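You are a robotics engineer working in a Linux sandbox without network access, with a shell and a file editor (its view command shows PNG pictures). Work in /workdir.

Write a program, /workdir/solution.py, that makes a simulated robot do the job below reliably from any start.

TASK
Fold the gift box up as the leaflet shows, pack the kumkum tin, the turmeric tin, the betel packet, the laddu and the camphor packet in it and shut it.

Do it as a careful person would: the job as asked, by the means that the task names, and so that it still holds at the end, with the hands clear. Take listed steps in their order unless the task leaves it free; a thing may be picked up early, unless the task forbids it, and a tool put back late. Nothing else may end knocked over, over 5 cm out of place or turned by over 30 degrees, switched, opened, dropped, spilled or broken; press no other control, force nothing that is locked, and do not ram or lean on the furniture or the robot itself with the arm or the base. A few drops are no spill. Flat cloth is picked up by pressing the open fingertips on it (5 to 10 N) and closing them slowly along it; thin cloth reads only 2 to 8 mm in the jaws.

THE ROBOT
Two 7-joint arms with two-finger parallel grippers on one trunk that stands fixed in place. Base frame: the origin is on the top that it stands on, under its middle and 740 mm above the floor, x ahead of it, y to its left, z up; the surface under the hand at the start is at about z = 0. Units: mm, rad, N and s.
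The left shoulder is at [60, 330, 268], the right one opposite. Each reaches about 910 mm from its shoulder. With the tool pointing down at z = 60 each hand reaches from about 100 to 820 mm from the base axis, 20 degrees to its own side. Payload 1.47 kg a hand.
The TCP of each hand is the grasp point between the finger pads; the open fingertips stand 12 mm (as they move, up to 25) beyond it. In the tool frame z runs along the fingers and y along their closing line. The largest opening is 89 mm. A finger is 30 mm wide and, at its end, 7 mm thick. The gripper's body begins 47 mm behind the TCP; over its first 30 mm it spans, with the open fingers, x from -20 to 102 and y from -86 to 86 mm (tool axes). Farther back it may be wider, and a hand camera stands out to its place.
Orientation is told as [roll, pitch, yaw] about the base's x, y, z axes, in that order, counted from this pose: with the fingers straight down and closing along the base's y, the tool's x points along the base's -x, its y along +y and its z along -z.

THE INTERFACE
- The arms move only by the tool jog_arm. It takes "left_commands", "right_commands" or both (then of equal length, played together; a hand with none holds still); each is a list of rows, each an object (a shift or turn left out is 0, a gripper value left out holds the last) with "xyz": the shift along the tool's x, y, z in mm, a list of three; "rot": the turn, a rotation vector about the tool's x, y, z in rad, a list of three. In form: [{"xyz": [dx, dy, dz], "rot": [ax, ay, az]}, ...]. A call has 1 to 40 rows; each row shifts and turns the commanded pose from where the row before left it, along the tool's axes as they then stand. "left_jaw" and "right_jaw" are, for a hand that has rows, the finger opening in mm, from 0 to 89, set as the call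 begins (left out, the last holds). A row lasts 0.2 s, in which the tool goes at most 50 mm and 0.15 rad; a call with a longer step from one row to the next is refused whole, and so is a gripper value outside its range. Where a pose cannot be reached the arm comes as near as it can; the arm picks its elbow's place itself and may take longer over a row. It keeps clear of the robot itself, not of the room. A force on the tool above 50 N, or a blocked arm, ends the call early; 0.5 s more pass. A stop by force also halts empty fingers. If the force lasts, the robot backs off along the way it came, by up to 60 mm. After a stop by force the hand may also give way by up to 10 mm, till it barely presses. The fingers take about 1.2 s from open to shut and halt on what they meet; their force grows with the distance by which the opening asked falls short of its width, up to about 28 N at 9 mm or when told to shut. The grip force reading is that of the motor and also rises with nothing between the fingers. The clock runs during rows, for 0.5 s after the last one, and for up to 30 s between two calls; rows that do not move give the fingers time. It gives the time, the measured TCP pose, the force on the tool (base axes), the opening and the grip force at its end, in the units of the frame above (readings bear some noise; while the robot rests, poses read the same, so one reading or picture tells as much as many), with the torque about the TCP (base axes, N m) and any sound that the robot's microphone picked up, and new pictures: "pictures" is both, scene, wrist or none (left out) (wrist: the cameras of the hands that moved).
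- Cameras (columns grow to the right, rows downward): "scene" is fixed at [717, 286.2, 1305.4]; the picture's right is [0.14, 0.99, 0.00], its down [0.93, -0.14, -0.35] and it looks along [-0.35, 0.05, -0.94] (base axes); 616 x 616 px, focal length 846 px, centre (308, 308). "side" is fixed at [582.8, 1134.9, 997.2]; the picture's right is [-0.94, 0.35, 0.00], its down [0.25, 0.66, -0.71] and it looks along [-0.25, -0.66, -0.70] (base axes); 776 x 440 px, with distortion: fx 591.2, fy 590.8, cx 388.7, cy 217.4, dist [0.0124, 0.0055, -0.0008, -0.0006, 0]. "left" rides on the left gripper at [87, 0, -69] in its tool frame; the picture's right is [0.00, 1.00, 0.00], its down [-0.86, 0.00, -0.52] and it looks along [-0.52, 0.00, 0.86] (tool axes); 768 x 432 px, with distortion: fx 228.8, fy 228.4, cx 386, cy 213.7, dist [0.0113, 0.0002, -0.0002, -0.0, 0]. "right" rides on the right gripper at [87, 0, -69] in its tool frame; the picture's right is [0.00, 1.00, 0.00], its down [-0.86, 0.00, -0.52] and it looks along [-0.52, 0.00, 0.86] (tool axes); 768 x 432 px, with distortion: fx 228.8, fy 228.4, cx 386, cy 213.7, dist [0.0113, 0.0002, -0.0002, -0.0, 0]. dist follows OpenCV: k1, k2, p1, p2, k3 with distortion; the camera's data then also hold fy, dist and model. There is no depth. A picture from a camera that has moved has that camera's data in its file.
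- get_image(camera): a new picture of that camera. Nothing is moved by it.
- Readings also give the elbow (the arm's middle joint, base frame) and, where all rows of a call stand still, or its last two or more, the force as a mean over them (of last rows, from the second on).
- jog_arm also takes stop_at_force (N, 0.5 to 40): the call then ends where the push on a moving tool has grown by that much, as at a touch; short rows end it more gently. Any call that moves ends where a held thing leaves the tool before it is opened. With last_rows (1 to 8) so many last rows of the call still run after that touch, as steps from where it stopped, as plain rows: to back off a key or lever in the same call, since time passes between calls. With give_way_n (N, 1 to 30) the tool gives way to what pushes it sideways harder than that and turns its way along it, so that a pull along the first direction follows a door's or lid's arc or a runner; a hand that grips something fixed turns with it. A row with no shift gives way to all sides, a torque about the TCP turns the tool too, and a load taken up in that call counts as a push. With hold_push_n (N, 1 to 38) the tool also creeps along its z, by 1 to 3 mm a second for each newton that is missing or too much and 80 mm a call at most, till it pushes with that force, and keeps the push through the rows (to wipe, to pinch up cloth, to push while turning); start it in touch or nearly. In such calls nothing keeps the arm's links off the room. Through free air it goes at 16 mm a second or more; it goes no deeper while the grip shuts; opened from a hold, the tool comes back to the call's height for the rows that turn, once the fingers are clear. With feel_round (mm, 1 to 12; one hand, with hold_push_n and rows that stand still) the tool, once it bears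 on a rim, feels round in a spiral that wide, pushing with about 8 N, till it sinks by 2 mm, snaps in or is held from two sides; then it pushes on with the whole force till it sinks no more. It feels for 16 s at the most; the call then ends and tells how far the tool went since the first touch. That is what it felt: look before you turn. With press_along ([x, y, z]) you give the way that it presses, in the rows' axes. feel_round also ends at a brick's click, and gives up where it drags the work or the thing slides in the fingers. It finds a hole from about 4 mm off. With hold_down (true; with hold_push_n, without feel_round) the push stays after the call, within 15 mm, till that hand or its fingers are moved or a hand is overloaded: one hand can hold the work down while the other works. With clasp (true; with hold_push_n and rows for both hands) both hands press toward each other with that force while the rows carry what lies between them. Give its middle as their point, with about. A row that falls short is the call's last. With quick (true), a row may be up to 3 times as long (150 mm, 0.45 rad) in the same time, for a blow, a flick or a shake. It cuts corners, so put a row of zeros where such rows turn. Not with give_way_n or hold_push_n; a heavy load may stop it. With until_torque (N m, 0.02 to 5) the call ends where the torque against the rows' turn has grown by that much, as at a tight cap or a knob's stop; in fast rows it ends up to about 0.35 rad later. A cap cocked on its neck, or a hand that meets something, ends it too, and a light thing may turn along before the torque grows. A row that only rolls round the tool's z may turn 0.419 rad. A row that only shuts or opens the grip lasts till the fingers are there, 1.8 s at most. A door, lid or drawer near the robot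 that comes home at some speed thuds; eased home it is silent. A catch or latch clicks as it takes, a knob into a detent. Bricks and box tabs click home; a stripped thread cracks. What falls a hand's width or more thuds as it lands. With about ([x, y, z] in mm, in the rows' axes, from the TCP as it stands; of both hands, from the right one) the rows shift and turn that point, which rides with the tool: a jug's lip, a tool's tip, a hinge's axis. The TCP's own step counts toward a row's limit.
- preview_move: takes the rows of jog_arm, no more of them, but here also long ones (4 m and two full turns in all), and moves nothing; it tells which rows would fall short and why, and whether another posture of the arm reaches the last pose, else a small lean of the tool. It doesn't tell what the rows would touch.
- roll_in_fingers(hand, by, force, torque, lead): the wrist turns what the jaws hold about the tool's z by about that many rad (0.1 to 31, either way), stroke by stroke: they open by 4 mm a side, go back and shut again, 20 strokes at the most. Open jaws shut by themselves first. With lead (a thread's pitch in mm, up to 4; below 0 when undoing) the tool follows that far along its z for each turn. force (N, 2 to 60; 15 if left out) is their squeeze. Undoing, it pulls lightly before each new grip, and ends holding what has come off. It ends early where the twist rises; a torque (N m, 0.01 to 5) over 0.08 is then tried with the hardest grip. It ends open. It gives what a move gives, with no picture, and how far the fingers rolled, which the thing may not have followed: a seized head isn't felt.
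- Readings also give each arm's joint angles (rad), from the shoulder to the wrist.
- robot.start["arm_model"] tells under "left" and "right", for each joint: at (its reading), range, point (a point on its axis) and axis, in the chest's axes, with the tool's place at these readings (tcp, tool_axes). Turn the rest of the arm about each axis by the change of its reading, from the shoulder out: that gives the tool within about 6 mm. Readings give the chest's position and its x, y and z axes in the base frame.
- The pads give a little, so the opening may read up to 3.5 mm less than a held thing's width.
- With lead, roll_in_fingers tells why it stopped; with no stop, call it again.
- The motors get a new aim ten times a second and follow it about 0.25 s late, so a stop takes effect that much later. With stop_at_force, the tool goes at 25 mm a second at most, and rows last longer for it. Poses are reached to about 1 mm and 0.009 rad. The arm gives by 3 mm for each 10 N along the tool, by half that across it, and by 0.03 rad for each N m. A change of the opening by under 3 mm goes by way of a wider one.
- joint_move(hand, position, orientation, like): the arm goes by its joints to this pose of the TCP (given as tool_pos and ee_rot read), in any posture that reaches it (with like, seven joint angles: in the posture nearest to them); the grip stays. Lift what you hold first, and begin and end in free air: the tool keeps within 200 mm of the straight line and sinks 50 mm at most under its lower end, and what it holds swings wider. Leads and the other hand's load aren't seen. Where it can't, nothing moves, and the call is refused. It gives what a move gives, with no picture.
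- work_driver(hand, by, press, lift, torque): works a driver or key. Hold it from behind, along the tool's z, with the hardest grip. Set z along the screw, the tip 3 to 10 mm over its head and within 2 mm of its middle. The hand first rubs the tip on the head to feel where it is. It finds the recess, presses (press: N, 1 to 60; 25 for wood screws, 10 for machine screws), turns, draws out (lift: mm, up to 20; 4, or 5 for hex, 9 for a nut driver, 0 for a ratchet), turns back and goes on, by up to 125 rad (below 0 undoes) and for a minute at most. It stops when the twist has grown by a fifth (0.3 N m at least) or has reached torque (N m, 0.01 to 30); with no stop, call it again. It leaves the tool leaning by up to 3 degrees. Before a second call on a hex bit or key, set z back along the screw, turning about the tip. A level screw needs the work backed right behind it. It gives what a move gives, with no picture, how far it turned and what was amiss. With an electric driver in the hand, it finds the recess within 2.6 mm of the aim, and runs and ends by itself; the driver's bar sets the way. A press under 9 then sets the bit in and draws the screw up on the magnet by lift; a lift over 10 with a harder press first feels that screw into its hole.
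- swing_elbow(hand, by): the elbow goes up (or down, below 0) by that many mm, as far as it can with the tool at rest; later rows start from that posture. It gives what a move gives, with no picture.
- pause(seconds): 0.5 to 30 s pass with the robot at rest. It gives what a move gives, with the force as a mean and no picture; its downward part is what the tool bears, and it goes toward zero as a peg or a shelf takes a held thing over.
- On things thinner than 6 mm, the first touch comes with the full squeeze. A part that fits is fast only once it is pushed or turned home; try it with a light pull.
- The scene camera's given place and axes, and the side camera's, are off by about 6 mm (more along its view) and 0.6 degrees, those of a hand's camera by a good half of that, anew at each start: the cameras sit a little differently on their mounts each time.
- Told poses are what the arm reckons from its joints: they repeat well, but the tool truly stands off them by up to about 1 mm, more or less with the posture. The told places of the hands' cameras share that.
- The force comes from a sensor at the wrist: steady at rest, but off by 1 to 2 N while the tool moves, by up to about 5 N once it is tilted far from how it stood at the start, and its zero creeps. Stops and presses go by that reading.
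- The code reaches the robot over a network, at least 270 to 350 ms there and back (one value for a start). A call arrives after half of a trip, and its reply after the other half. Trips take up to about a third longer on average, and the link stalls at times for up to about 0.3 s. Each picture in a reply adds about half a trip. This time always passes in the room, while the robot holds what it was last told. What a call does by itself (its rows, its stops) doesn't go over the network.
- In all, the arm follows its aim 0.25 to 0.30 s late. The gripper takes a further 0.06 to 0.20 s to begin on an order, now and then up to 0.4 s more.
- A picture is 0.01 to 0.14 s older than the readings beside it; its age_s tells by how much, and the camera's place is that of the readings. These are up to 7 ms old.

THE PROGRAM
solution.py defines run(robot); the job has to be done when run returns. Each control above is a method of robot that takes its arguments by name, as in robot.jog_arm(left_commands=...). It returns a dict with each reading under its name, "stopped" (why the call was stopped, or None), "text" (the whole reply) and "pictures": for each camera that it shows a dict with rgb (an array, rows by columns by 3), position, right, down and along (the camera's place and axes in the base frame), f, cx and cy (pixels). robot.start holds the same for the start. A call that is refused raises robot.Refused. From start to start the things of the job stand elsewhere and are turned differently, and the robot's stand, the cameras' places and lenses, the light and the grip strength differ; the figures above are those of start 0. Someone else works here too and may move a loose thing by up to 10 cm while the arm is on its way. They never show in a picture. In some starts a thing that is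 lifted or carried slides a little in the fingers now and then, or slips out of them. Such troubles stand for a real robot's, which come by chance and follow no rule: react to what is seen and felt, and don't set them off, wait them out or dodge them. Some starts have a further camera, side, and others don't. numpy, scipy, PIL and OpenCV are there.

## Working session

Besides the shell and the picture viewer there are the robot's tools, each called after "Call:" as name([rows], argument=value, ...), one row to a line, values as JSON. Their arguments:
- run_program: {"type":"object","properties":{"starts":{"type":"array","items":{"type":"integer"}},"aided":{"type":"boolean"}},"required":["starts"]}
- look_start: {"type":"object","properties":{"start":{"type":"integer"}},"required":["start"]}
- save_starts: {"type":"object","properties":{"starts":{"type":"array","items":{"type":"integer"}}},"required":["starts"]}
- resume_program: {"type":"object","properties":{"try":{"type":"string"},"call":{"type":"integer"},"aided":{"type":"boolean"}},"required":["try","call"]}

Start 0 reads:
time_s: 0.0
left_tool_pos: [374.9, 464.1, 341.9]
left_ee_rot: [0.0, 0.002, 0.0]
left_contact_force: [0.0, 0.0, 0.0]
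left_moment: [0.0, 0.0, 0.0]
left_grip_width: 88.8
left_gripper_force: 0.1
left_joint angles: [-1.019, -0.531, 0.461, 2.147, 0.227, 1.48, 2.505]
left_elbow: [23.9, 226.1, 545.0]
right_tool_pos: [461.8, 24.0, 233.4]
right_ee_rot: [0.0, 0.0, -0.002]
right_contact_force: [0.0, 0.0, 0.0]
right_moment: [0.0, 0.0, 0.0]
right_grip_width: 88.8
right_gripper_force: 0.0
right_joint angles: [0.497, 0.222, 0.25, 1.756, -0.059, 1.171, -2.377]
right_elbow: [154.0, -263.8, 543.0]
chest position: [-0.2, 0.1, 268.3]
chest axes: [[1.0, -0.0002, 0.0], [0.0002, 1.0, 0.0], [0.0, 0.0, 1.0]]
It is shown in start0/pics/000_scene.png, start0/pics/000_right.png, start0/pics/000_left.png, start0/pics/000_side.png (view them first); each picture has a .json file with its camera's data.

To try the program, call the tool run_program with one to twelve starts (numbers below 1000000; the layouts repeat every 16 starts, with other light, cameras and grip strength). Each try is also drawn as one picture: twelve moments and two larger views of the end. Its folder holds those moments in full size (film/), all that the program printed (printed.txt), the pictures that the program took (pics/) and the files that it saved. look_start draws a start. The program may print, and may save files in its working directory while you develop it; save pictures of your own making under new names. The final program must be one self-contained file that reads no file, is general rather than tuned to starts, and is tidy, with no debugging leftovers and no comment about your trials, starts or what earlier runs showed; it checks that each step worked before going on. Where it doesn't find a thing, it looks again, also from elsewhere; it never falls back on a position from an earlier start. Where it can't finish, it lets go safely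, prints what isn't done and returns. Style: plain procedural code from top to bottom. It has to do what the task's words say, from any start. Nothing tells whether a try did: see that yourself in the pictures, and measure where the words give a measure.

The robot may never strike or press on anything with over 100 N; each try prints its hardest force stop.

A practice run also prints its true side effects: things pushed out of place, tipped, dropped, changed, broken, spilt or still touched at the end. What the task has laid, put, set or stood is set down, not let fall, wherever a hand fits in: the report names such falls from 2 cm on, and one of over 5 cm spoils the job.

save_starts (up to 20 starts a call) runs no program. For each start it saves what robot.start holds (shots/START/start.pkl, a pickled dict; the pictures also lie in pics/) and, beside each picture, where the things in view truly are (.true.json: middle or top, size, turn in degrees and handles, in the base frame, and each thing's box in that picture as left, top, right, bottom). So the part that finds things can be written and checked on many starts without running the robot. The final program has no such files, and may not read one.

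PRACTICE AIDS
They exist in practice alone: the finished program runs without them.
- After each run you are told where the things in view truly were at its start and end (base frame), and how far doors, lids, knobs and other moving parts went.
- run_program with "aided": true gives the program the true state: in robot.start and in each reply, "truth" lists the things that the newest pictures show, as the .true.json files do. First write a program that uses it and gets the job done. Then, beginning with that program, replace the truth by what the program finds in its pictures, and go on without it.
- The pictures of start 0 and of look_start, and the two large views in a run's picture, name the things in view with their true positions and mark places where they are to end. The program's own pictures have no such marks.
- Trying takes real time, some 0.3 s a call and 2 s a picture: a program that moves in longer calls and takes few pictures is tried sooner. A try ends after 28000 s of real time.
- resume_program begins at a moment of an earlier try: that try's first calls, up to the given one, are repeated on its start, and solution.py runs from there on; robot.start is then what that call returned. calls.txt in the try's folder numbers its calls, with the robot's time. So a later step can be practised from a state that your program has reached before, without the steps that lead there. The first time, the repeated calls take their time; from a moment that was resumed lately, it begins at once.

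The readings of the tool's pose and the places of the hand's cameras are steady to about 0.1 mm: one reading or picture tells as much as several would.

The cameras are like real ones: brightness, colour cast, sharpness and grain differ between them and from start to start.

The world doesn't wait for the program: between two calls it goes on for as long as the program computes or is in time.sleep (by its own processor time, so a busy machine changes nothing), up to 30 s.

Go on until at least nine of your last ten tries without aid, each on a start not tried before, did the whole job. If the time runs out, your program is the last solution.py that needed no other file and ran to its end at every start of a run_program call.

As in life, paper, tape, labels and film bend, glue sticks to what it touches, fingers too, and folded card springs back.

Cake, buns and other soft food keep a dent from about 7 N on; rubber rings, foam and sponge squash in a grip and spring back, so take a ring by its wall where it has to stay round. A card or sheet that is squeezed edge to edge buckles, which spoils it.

```bash
cd /workdir; ls -laR . | head -50; for f in start0/pics/*.json; do echo $f; cat $f; echo; done; nproc; free -g; python3 -c "import cv2,scipy,numpy;print(cv2.__version__,scipy.__version__,numpy.__version__)"
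```

```text
.:
total 16
drwxr-xr-x  4 agent agent 4096 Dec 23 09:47 .
drwxr-xr-x 22 root  root  4096 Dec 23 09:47 ..
drwxr-xr-x  2 agent agent 4096 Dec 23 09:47 pics
drwxr-xr-x  3 agent agent 4096 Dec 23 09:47 start0

./pics:
total 8
drwxr-xr-x 2 agent agent 4096 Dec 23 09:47 .
drwxr-xr-x 4 agent agent 4096 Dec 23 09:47 ..

./start0:
total 12
drwxr-xr-x 3 agent agent 4096 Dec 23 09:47 .
drwxr-xr-x 4 agent agent 4096 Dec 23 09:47 ..
drwxr-xr-x 2 agent agent 4096 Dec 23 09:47 pics

./start0/pics:
total 2004
drwxr-xr-x 2 agent agent   4096 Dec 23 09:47 .
drwxr-xr-x 3 agent agent   4096 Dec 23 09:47 ..
-rw-r--r-- 1 agent agent    269 Jan  1  1970 000_left.json
-rw-r--r-- 1 agent agent 512475 Jan  1  1970 000_left.png
-rw-r--r-- 1 agent agent    269 Jan  1  1970 000_right.json
-rw-r--r-- 1 agent agent 499378 Jan  1  1970 000_right.png
-rw-r--r-- 1 agent agent    195 Jan  1  1970 000_scene.json
-rw-r--r-- 1 agent agent 602814 Jan  1  1970 000_scene.png
-rw-r--r-- 1 agent agent    275 Jan  1  1970 000_side.json
-rw-r--r-- 1 agent agent 404973 Jan  1  1970 000_side.png
start0/pics/000_left.json
{"position": [288.3, 464.1, 412.4], "right": [0.0009, 1.0, 0.0001], "down": [0.8559, -0.0009, 0.5171], "along": [0.5171, -0.0004, -0.8559], "f": 228.8, "cx": 386.0, "cy": 213.7, "fy": 228.4, "dist": [0.0113, 0.0002, -0.0002, -0.0, 0], "model": "radial", "age_s": 0.024}
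start0/pics/000_right.json
{"position": [374.2, 23.9, 303.8], "right": [0.0011, 1.0, -0.0008], "down": [0.8557, -0.0005, 0.5176], "along": [0.5176, -0.0012, -0.8557], "f": 228.8, "cx": 386.0, "cy": 213.7, "fy": 228.4, "dist": [0.0113, 0.0002, -0.0002, -0.0, 0], "model": "radial", "age_s": 0.022}
start0/pics/000_scene.json
{"position": [717.0, 286.2, 1305.4], "right": [0.1449, 0.9895, 0.0], "down": [0.9264, -0.1356, -0.3513], "along": [-0.3476, 0.0509, -0.9363], "f": 846.2, "cx": 308.0, "cy": 308.0, "age_s": 0.051}
start0/pics/000_side.json
{"position": [582.8, 1134.9, 997.2], "right": [-0.9368, 0.3497, 0.0], "down": [0.2465, 0.6604, -0.7093], "along": [-0.2481, -0.6645, -0.7049], "f": 591.2, "cx": 388.7, "cy": 217.4, "fy": 590.8, "dist": [0.0124, 0.0055, -0.0008, -0.0006, 0], "model": "radial", "age_s": 0.094}
2
               total        used        free      shared  buff/cache   available
Mem:               3           0           3           0           0           3
Swap:              0           0           0
4.12.0 1.16.1 2.3.5
```

View /workdir/start0/pics/000_scene.png

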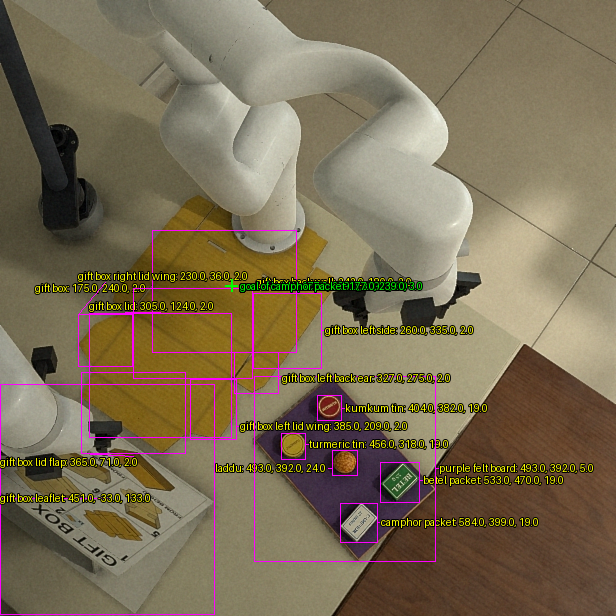

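View /workdir/start0/pics/000_right.png

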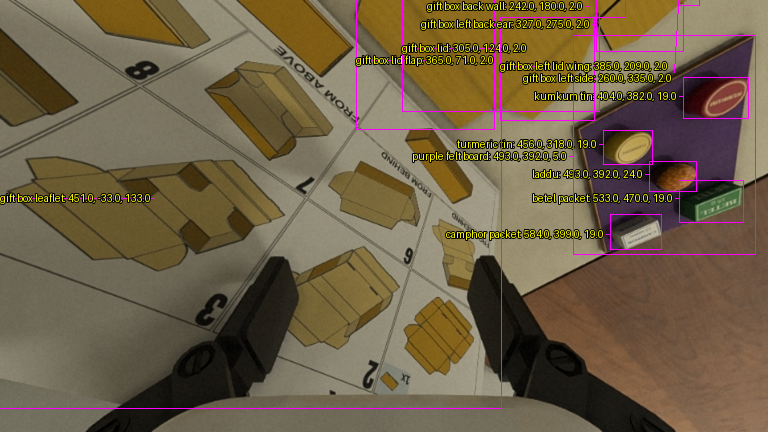

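View /workdir/start0/pics/000_left.png

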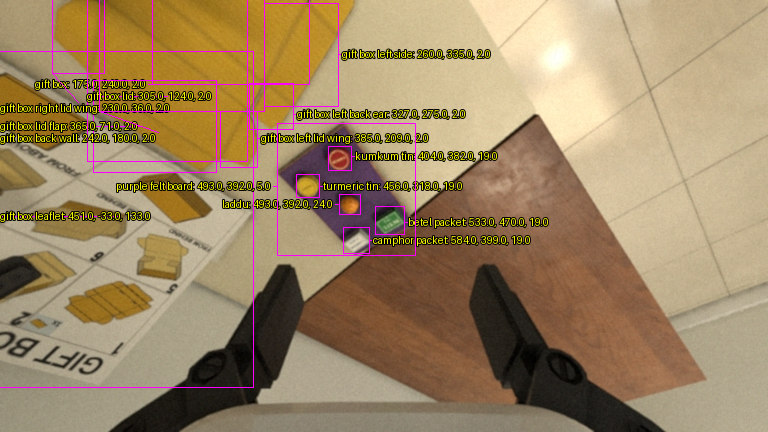

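View /workdir/start0/pics/000_side.png

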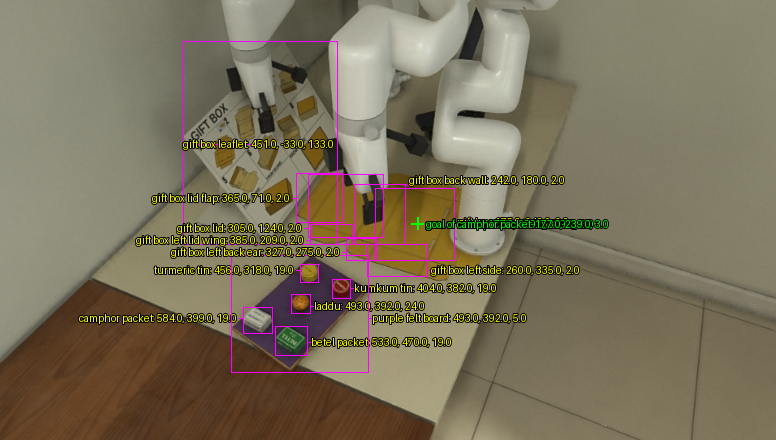

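Call:
save_starts(starts=[0,1,2,3,4,5,6,7,8,9,10,11,12,13,14,15])

```text
shots/0: start.pkl, pics/000_scene.true.json, pics/000_right.true.json, pics/000_left.true.json, pics/000_side.true.json
shots/1: start.pkl, pics/000_scene.true.json, pics/000_right.true.json, pics/000_left.true.json, pics/000_side.true.json
shots/2: start.pkl, pics/000_scene.true.json, pics/000_right.true.json, pics/000_left.true.json, pics/000_side.true.json
shots/3: start.pkl, pics/000_scene.true.json, pics/000_right.true.json, pics/000_left.true.json, pics/000_side.true.json
shots/4: start.pkl, pics/000_scene.true.json, pics/000_right.true.json, pics/000_left.true.json, pics/000_side.true.json
shots/5: start.pkl, pics/000_scene.true.json, pics/000_right.true.json, pics/000_left.true.json, pics/000_side.true.json
shots/6: start.pkl, pics/000_scene.true.json, pics/000_right.true.json, pics/000_left.true.json, pics/000_side.true.json
shots/7: start.pkl, pics/000_scene.true.json, pics/000_right.true.json, pics/000_left.true.json, pics/000_side.true.json
shots/8: start.pkl, pics/000_scene.true.json, pics/000_right.true.json, pics/000_left.true.json, pics/000_side.true.json
shots/9: start.pkl, pics/000_scene.true.json, pics/000_right.true.json, pics/000_left.true.json, pics/000_side.true.json
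shots/10: start.pkl, pics/000_scene.true.json, pics/000_right.true.json, pics/000_left.true.json, pics/000_side.true.json
shots/11: start.pkl, pics/000_scene.true.json, pics/000_right.true.json, pics/000_left.true.json, pics/000_side.true.json
shots/12: start.pkl, pics/000_scene.true.json, pics/000_right.true.json, pics/000_left.true.json, pics/000_side.true.json
shots/13: start.pkl, pics/000_scene.true.json, pics/000_right.true.json, pics/000_left.true.json, pics/000_side.true.json
shots/14: start.pkl, pics/000_scene.true.json, pics/000_right.true.json, pics/000_left.true.json, pics/000_side.true.json
shots/15: start.pkl, pics/000_scene.true.json, pics/000_right.true.json, pics/000_left.true.json, pics/000_side.true.json
```

```bash
cd /workdir; ls -R . | head -80
```

```text
.:
pics
shots
start0

./pics:

./shots:
0
1
10
11
12
13
14
15
2
3
4
5
6
7
8
9

./shots/0:
pics
start.pkl

./shots/0/pics:
000_left.json
000_left.png
000_left.true.json
000_right.json
000_right.png
000_right.true.json
000_scene.json
000_scene.png
000_scene.true.json
000_side.json
000_side.png
000_side.true.json

./shots/1:
pics
start.pkl

./shots/1/pics:
000_left.json
000_left.png
000_left.true.json
000_right.json
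000_right.png
000_right.true.json
000_scene.json
000_scene.png
000_scene.true.json
000_side.json
000_side.png
000_side.true.json

./shots/10:
pics
start.pkl

./shots/10/pics:
000_left.json
000_left.png
000_left.true.json
000_right.json
000_right.png
000_right.true.json
000_scene.json
000_scene.png
000_scene.true.json
000_side.json
000_side.png
000_side.true.json

./shots/11:
```

```bash
cd /workdir; cat shots/0/pics/000_scene.true.json; echo; python3 -c "
import pickle
s=pickle.load(open('shots/0/start.pkl','rb'))
for k,v in s.items():
    if k=='pictures':
        for c,p in v.items(): print(c,{a:(b if a!='rgb' else b.shape) for a,b in p.items()})
    else: print(k,v)
"
python3 - <<'E'
from PIL import Image
W=Image.new('RGB',(616*4,616*4))
for i in range(16):
    W.paste(Image.open(f'/workdir/shots/{i}/pics/000_scene.png').resize((616,616)),(i%4*616,i//4*616))
W.crop((0,0,616*4,616*2)).resize((1848,924)).save('/tmp/a.png')
W.crop((0,616*2,616*4,616*4)).resize((1848,924)).save('/tmp/b.png')
E
```

```text
{"time_s": 0.0, "things": [{"name": "gift box", "centre": [175.0, 240.0, 2.0], "size": [203.0, 128.0, 3.0], "yaw": -132.0, "tilt": 0, "foot_top_z": [0.0, 3.0], "box": [152, 230, 296, 352]}, {"name": "kumkum tin", "centre": [404.0, 382.0, 19.0], "size": [37.0, 37.0, 20.0], "yaw": -67.0, "tilt": 0, "foot_top_z": [9.0, 29.0], "box": [317, 395, 341, 420]}, {"name": "gift box inside", "top": [177.0, 239.0, 3.0], "size": [176.0, 91.0], "yaw": -132.0}, {"name": "turmeric tin", "centre": [456.0, 318.0, 19.0], "size": [37.0, 37.0, 20.0], "yaw": -63.0, "tilt": 0, "foot_top_z": [9.0, 29.0], "box": [281, 433, 305, 459]}, {"name": "betel packet", "centre": [533.0, 470.0, 19.0], "size": [48.0, 34.0, 20.0], "yaw": -55.0, "tilt": 0, "foot_top_z": [9.0, 29.0], "box": [380, 462, 419, 502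]}, {"name": "laddu", "centre": [493.0, 392.0, 24.0], "size": [37.0, 36.0, 30.0], "yaw": -59.0, "tilt": 0, "foot_top_z": [9.0, 39.0], "box": [332, 450, 357, 475]}, {"name": "camphor packet", "centre": [584.0, 399.0, 19.0], "size": [46.0, 32.0, 20.0], "yaw": -51.0, "tilt": 0, "foot_top_z": [9.0, 29.0], "box": [340, 503, 377, 542]}, {"name": "gift box leaflet", "centre": [451.0, -33.0, 133.0], "size": [420.0, 193.0, 265.0], "yaw": -132.0, "tilt": 0, "foot_top_z": [0.0, 265.0], "box": [0, 384, 214, 614]}, {"name": "gift box lid flap", "centre": [365.0, 71.0, 2.0], "handles": [[375.0, 62.0, 2.0]], "moves": "turns", "axis": [-0.67, -0.75, 0.0], "pivot": [349.0, 85.0, 2.0], "now": 0.0, "shut_open": [90.0, 0.0], "box": [81, 372, 185, 453]}, {"name": "gift box lid", "centre": [305.0, 124.0, 2.0], "moves": "turns", "axis": [-0.67, -0.75, 0.0], "pivot": [261.0, 164.0, 2.0], "now": -0.0, "shut_open": [90.0, 0.0], "box": [89, 313, 231, 437]}, {"name": "gift box left lid wing", "centre": [385.0, 209.0, 2.0], "handles": [[405.0, 212.0, 2.0]], "moves": "turns", "axis": [0.75, -0.67, 0.0], "pivot": [370.0, 196.0, 2.0], "now": 0.0, "shut_open": [90.0, 0.0], "box": [190, 379, 236, 439]}, {"name": "gift box right lid wing", "centre": [230.0, 36.0, 2.0], "handles": [[229.0, 16.0, 2.0]], "moves": "turns", "axis": [-0.75, 0.67, 0.0], "pivot": [241.0, 52.0, 2.0], "now": 0.0, "shut_open": [90.0, 0.0], "box": [78, 314, 132, 366]}, {"name": "gift box back wall", "centre": [242.0, 180.0, 2.0], "moves": "turns", "axis": [-0.67, -0.75, 0.0], "pivot": [223.0, 198.0, 2.0], "now": -0.0, "shut_open": [90.0, 0.0], "box": [133, 288, 252, 378]}, {"name": "purple felt board", "centre": [493.0, 392.0, 5.0], "size": [160.0, 240.0, 9.0], "yaw": -57.0, "tilt": 0, "foot_top_z": [0.0, 9.0], "box": [254, 376, 435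, 561]}, {"name": "gift box left back ear", "centre": [327.0, 275.0, 2.0], "handles": [[336.0, 253.0, 2.0]], "moves": "turns", "axis": [-0.67, -0.75, 0.0], "pivot": [306.0, 295.0, 2.0], "now": 0.0, "shut_open": [90.0, 0.0], "box": [234, 352, 278, 393]}, {"name": "gift box left side", "centre": [260.0, 335.0, 2.0], "moves": "turns", "axis": [0.75, -0.67, 0.0], "pivot": [243.0, 316.0, 2.0], "now": 0.0, "shut_open": [90.0, 0.0], "box": [253, 293, 321, 368]}]}
stopped None
text time_s: 0.0
left_tool_pos: [374.9, 464.1, 341.9]
left_ee_rot: [0.0, 0.002, 0.0]
left_contact_force: [0.0, 0.0, 0.0]
left_moment: [0.0, 0.0, 0.0]
left_grip_width: 88.8
left_gripper_force: 0.1
left_joint angles: [-1.019, -0.531, 0.461, 2.147, 0.227, 1.48, 2.505]
left_elbow: [23.9, 226.1, 545.0]
right_tool_pos: [461.8, 24.0, 233.4]
right_ee_rot: [0.0, 0.0, -0.002]
right_contact_force: [0.0, 0.0, 0.0]
right_moment: [0.0, 0.0, 0.0]
right_grip_width: 88.8
right_gripper_force: 0.0
right_joint angles: [0.497, 0.222, 0.25, 1.756, -0.059, 1.171, -2.377]
right_elbow: [154.0, -263.8, 543.0]
chest position: [-0.2, 0.1, 268.3]
chest axes: [[1.0, -0.0002, 0.0], [0.0002, 1.0, 0.0], [0.0, 0.0, 1.0]]
time_s 0.0
left_tool_pos [374.9, 464.1, 341.9]
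left_ee_rot [0.0, 0.002, 0.0]
left_contact_force [0.0, 0.0, 0.0]
left_moment [0.0, 0.0, 0.0]
left_grip_width 88.8
left_gripper_force 0.1
left_joint angles [-1.019, -0.531, 0.461, 2.147, 0.227, 1.48, 2.505]
left_elbow [23.9, 226.1, 545.0]
right_tool_pos [461.8, 24.0, 233.4]
right_ee_rot [0.0, 0.0, -0.002]
right_contact_force [0.0, 0.0, 0.0]
right_moment [0.0, 0.0, 0.0]
right_grip_width 88.8
right_gripper_force 0.0
right_joint angles [0.497, 0.222, 0.25, 1.756, -0.059, 1.171, -2.377]
right_elbow [154.0, -263.8, 543.0]
chest position [-0.2, 0.1, 268.3]
chest axes [[1.0, -0.0002, 0.0], [0.0002, 1.0, 0.0], [0.0, 0.0, 1.0]]
scene {'position': array([ 717. ,  286.2, 1305.4]), 'right': array([0.1449, 0.9895, 0.    ]), 'down': array([ 0.9264, -0.1356, -0.3513]), 'along': array([-0.3476,  0.0509, -0.9363]), 'f': 846.2, 'cx': 308.0, 'cy': 308.0, 'age_s': 0.051, 'rgb': (616, 616, 3)}
right {'position': array([374.2,  23.9, 303.8]), 'right': array([ 1.1e-03,  1.0e+00, -8.0e-04]), 'down': array([ 8.557e-01, -5.000e-04,  5.176e-01]), 'along': array([ 0.5176, -0.0012, -0.8557]), 'f': 228.8, 'cx': 386.0, 'cy': 213.7, 'fy': 228.4, 'dist': array([ 0.0113,  0.0002, -0.0002, -0.    ,  0.    ]), 'model': 'radial', 'age_s': 0.022, 'rgb': (432, 768, 3)}
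left {'position': array([288.3, 464.1, 412.4]), 'right': array([9.e-04, 1.e+00, 1.e-04]), 'down': array([ 0.8559, -0.0009,  0.5171]), 'along': array([ 5.171e-01, -4.000e-04, -8.559e-01]), 'f': 228.8, 'cx': 386.0, 'cy': 213.7, 'fy': 228.4, 'dist': array([ 0.0113,  0.0002, -0.0002, -0.    ,  0.    ]), 'model': 'radial', 'age_s': 0.024, 'rgb': (432, 768, 3)}
side {'position': array([ 582.8, 1134.9,  997.2]), 'right': array([-0.9368,  0.3497,  0.    ]), 'down': array([ 0.2465,  0.6604, -0.7093]), 'along': array([-0.2481, -0.6645, -0.7049]), 'f': 591.2, 'cx': 388.7, 'cy': 217.4, 'fy': 590.8, 'dist': array([ 0.0124,  0.0055, -0.0008, -0.0006,  0.    ]), 'model': 'radial', 'age_s': 0.094, 'rgb': (440, 776, 3)}
arm_model {'left': {'at': [-1.01997, -0.52988, 0.46112, 2.14693, 0.22654, 1.48091, 2.50507], 'range': [[-3.05433, 3.05433], [-2.02458, 2.05949], [-3.05433, 3.05433], [-0.05236, 3.15905], [-3.05433, 3.05433], [-1.65806, 3.10669], [-3.05433, 3.05433]], 'point': [[60.0, 330.0, 0.0], [60.0, 330.0, 0.0], [-17.5, 203.8, 252.9], [23.6, 226.1, 276.6], [313.9, 418.7, 320.8], [313.9, 418.7, 320.8], [374.9, 463.9, 223.8]], 'axis': [[0.0, 0.0, -1.0], [-0.8521, 0.5233, 0.0], [0.2645, 0.4307, -0.8629], [-0.5623, 0.7958, 0.2249], [-0.8012, -0.5916, 0.0904], [-0.5939, 0.8045, 0.0012], [0.0012, -0.0006, 1.0]], 'slides': [False, False, False, False, False, False, False], 'tcp': [374.8, 464.0, 74.0], 'tool_axes': [[-1.0, 0.0006, 0.0012], [0.0006, 1.0, 0.0006], [-0.0012, 0.0006, -1.0]]}, 'right': {'at': [0.49707, 0.22235, 0.24923, 1.75598, -0.05882, 1.17094, -2.37749], 'range': [[-3.05433, 3.05433], [-2.02458, 2.05949], [-3.05433, 3.05433], [-0.05236, 3.15905], [-3.05433, 3.05433], [-1.65806, 3.10669], [-3.05433, 3.05433]], 'point': [[60.0, -330.0, 0.0], [60.0, -330.0, 0.0], [116.8, -299.2,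 285.8], [154.2, -264.1, 274.6], [407.0, -28.5, 212.4], [407.0, -28.5, 212.4], [461.9, 24.1, 115.3]], 'axis': [[0.0, 0.0, 1.0], [-0.4769, 0.879, 0.0], [0.1939, 0.1052, 0.9754], [-0.6736, 0.7371, 0.0544], [0.6653, 0.6368, -0.3897], [-0.6914, 0.7225, 0.0003], [-0.0005, -0.0001, -1.0]], 'slides': [False, False, False, False, False, False, False], 'tcp': [461.8, 24.0, -34.5], 'tool_axes': [[-1.0, 0.0008, 0.0005], [0.0008, 1.0, -0.0001], [-0.0005, -0.0001, -1.0]]}}
```

View /tmp/a.png

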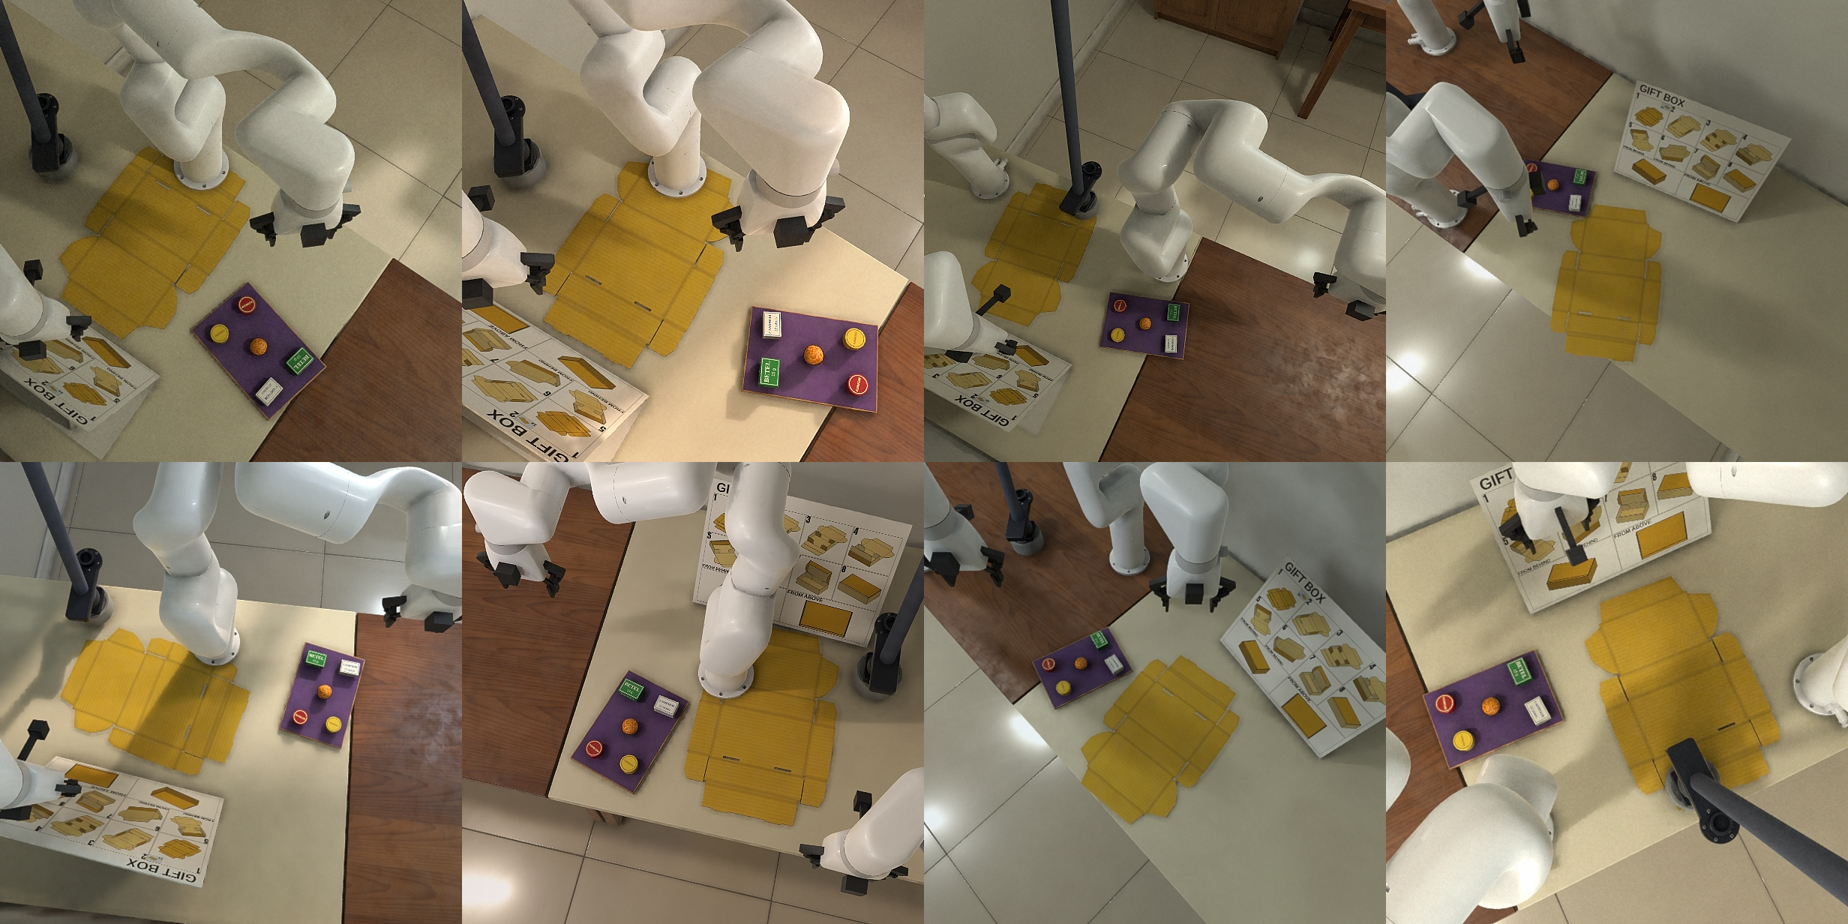

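View /tmp/b.png

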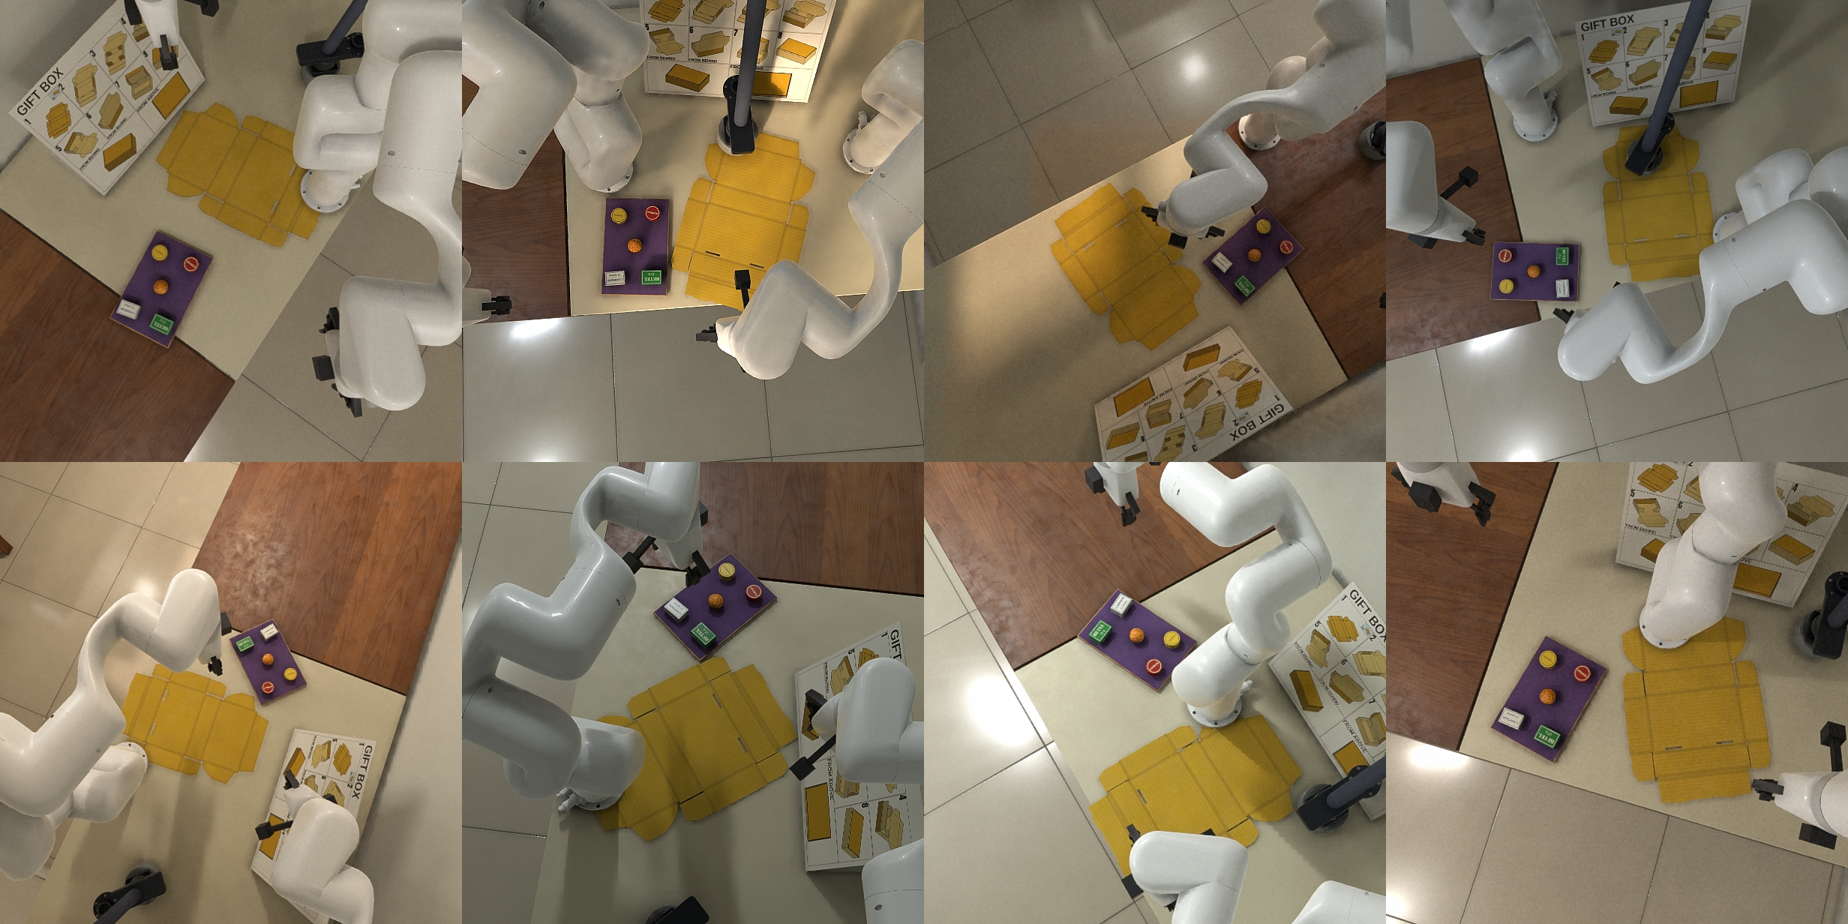

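```bash
cd /workdir; python3 - <<'E'
import json,pickle,glob
import numpy as np
for i in range(16):
    s=pickle.load(open(f'shots/{i}/start.pkl','rb'))
    T={}
    for f in glob.glob(f'shots/{i}/pics/*.true.json'):
        for t in json.load(open(f))['things']: T[t['name']]=t
    g=T['gift box']
    print(i,'box',g['centre'],g['size'],g['yaw'],'inside',T['gift box inside']['size'],'leaf',T.get('gift box leaflet',{}).get('centre'),T.get('gift box leaflet',{}).get('yaw'),'board',T['purple felt board']['centre'],T['purple felt board']['yaw'])
    print('    L',s['left_tool_pos'],s['left_ee_rot'],'R',s['right_tool_pos'],s['right_ee_rot'],list(s['pictures']), s['pictures']['scene']['position'], s['arm_model']['left']['point'][0],s['arm_model']['right']['point'][0], s['chest position'])
E
```

```text
0 box [175.0, 240.0, 2.0] [203.0, 128.0, 3.0] -132.0 inside [176.0, 91.0] leaf [451.0, -33.0, 133.0] -132.0 board [493.0, 392.0, 5.0] -57.0
    L [374.9, 464.1, 341.9] [0.0, 0.002, 0.0] R [461.8, 24.0, 233.4] [0.0, 0.0, -0.002] ['scene', 'right', 'left', 'side'] [ 717.   286.2 1305.4] [60.0, 330.0, 0.0] [60.0, -330.0, 0.0] [-0.2, 0.1, 268.3]
1 box [267.0, 213.0, 2.0] [203.0, 128.0, 3.0] 53.0 inside [176.0, 91.0] leaf [458.0, -7.0, 133.0] -129.0 board [490.0, 521.0, 5.0] 162.0
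    L [369.6, 428.0, 318.9] [-0.002, 0.0, 0.002] R [388.1, 53.0, 308.3] [0.0, 0.0, 0.0] ['scene', 'right', 'left', 'side'] [663.9 267.9 999.2] [60.0, 330.0, 0.0] [60.0, -330.0, 0.0] [0.1, 0.3, 268.1]Traceback (most recent call last):
  File "<stdin>", line 9, in <module>
KeyError: 'purple felt board'
```

```bash
cd /workdir; python3 - <<'E'
from PIL import Image
W=Image.new('RGB',(768*2,432*4))
k=0
for i in [0,1,2,4]:
    for c in ['left','right']:
        W.paste(Image.open(f'/workdir/shots/{i}/pics/000_{c}.png').resize((768,432)),(k%2*768,k//2*432));k+=1
W.save('/tmp/a.png')
E
```

```text
(no output)
```

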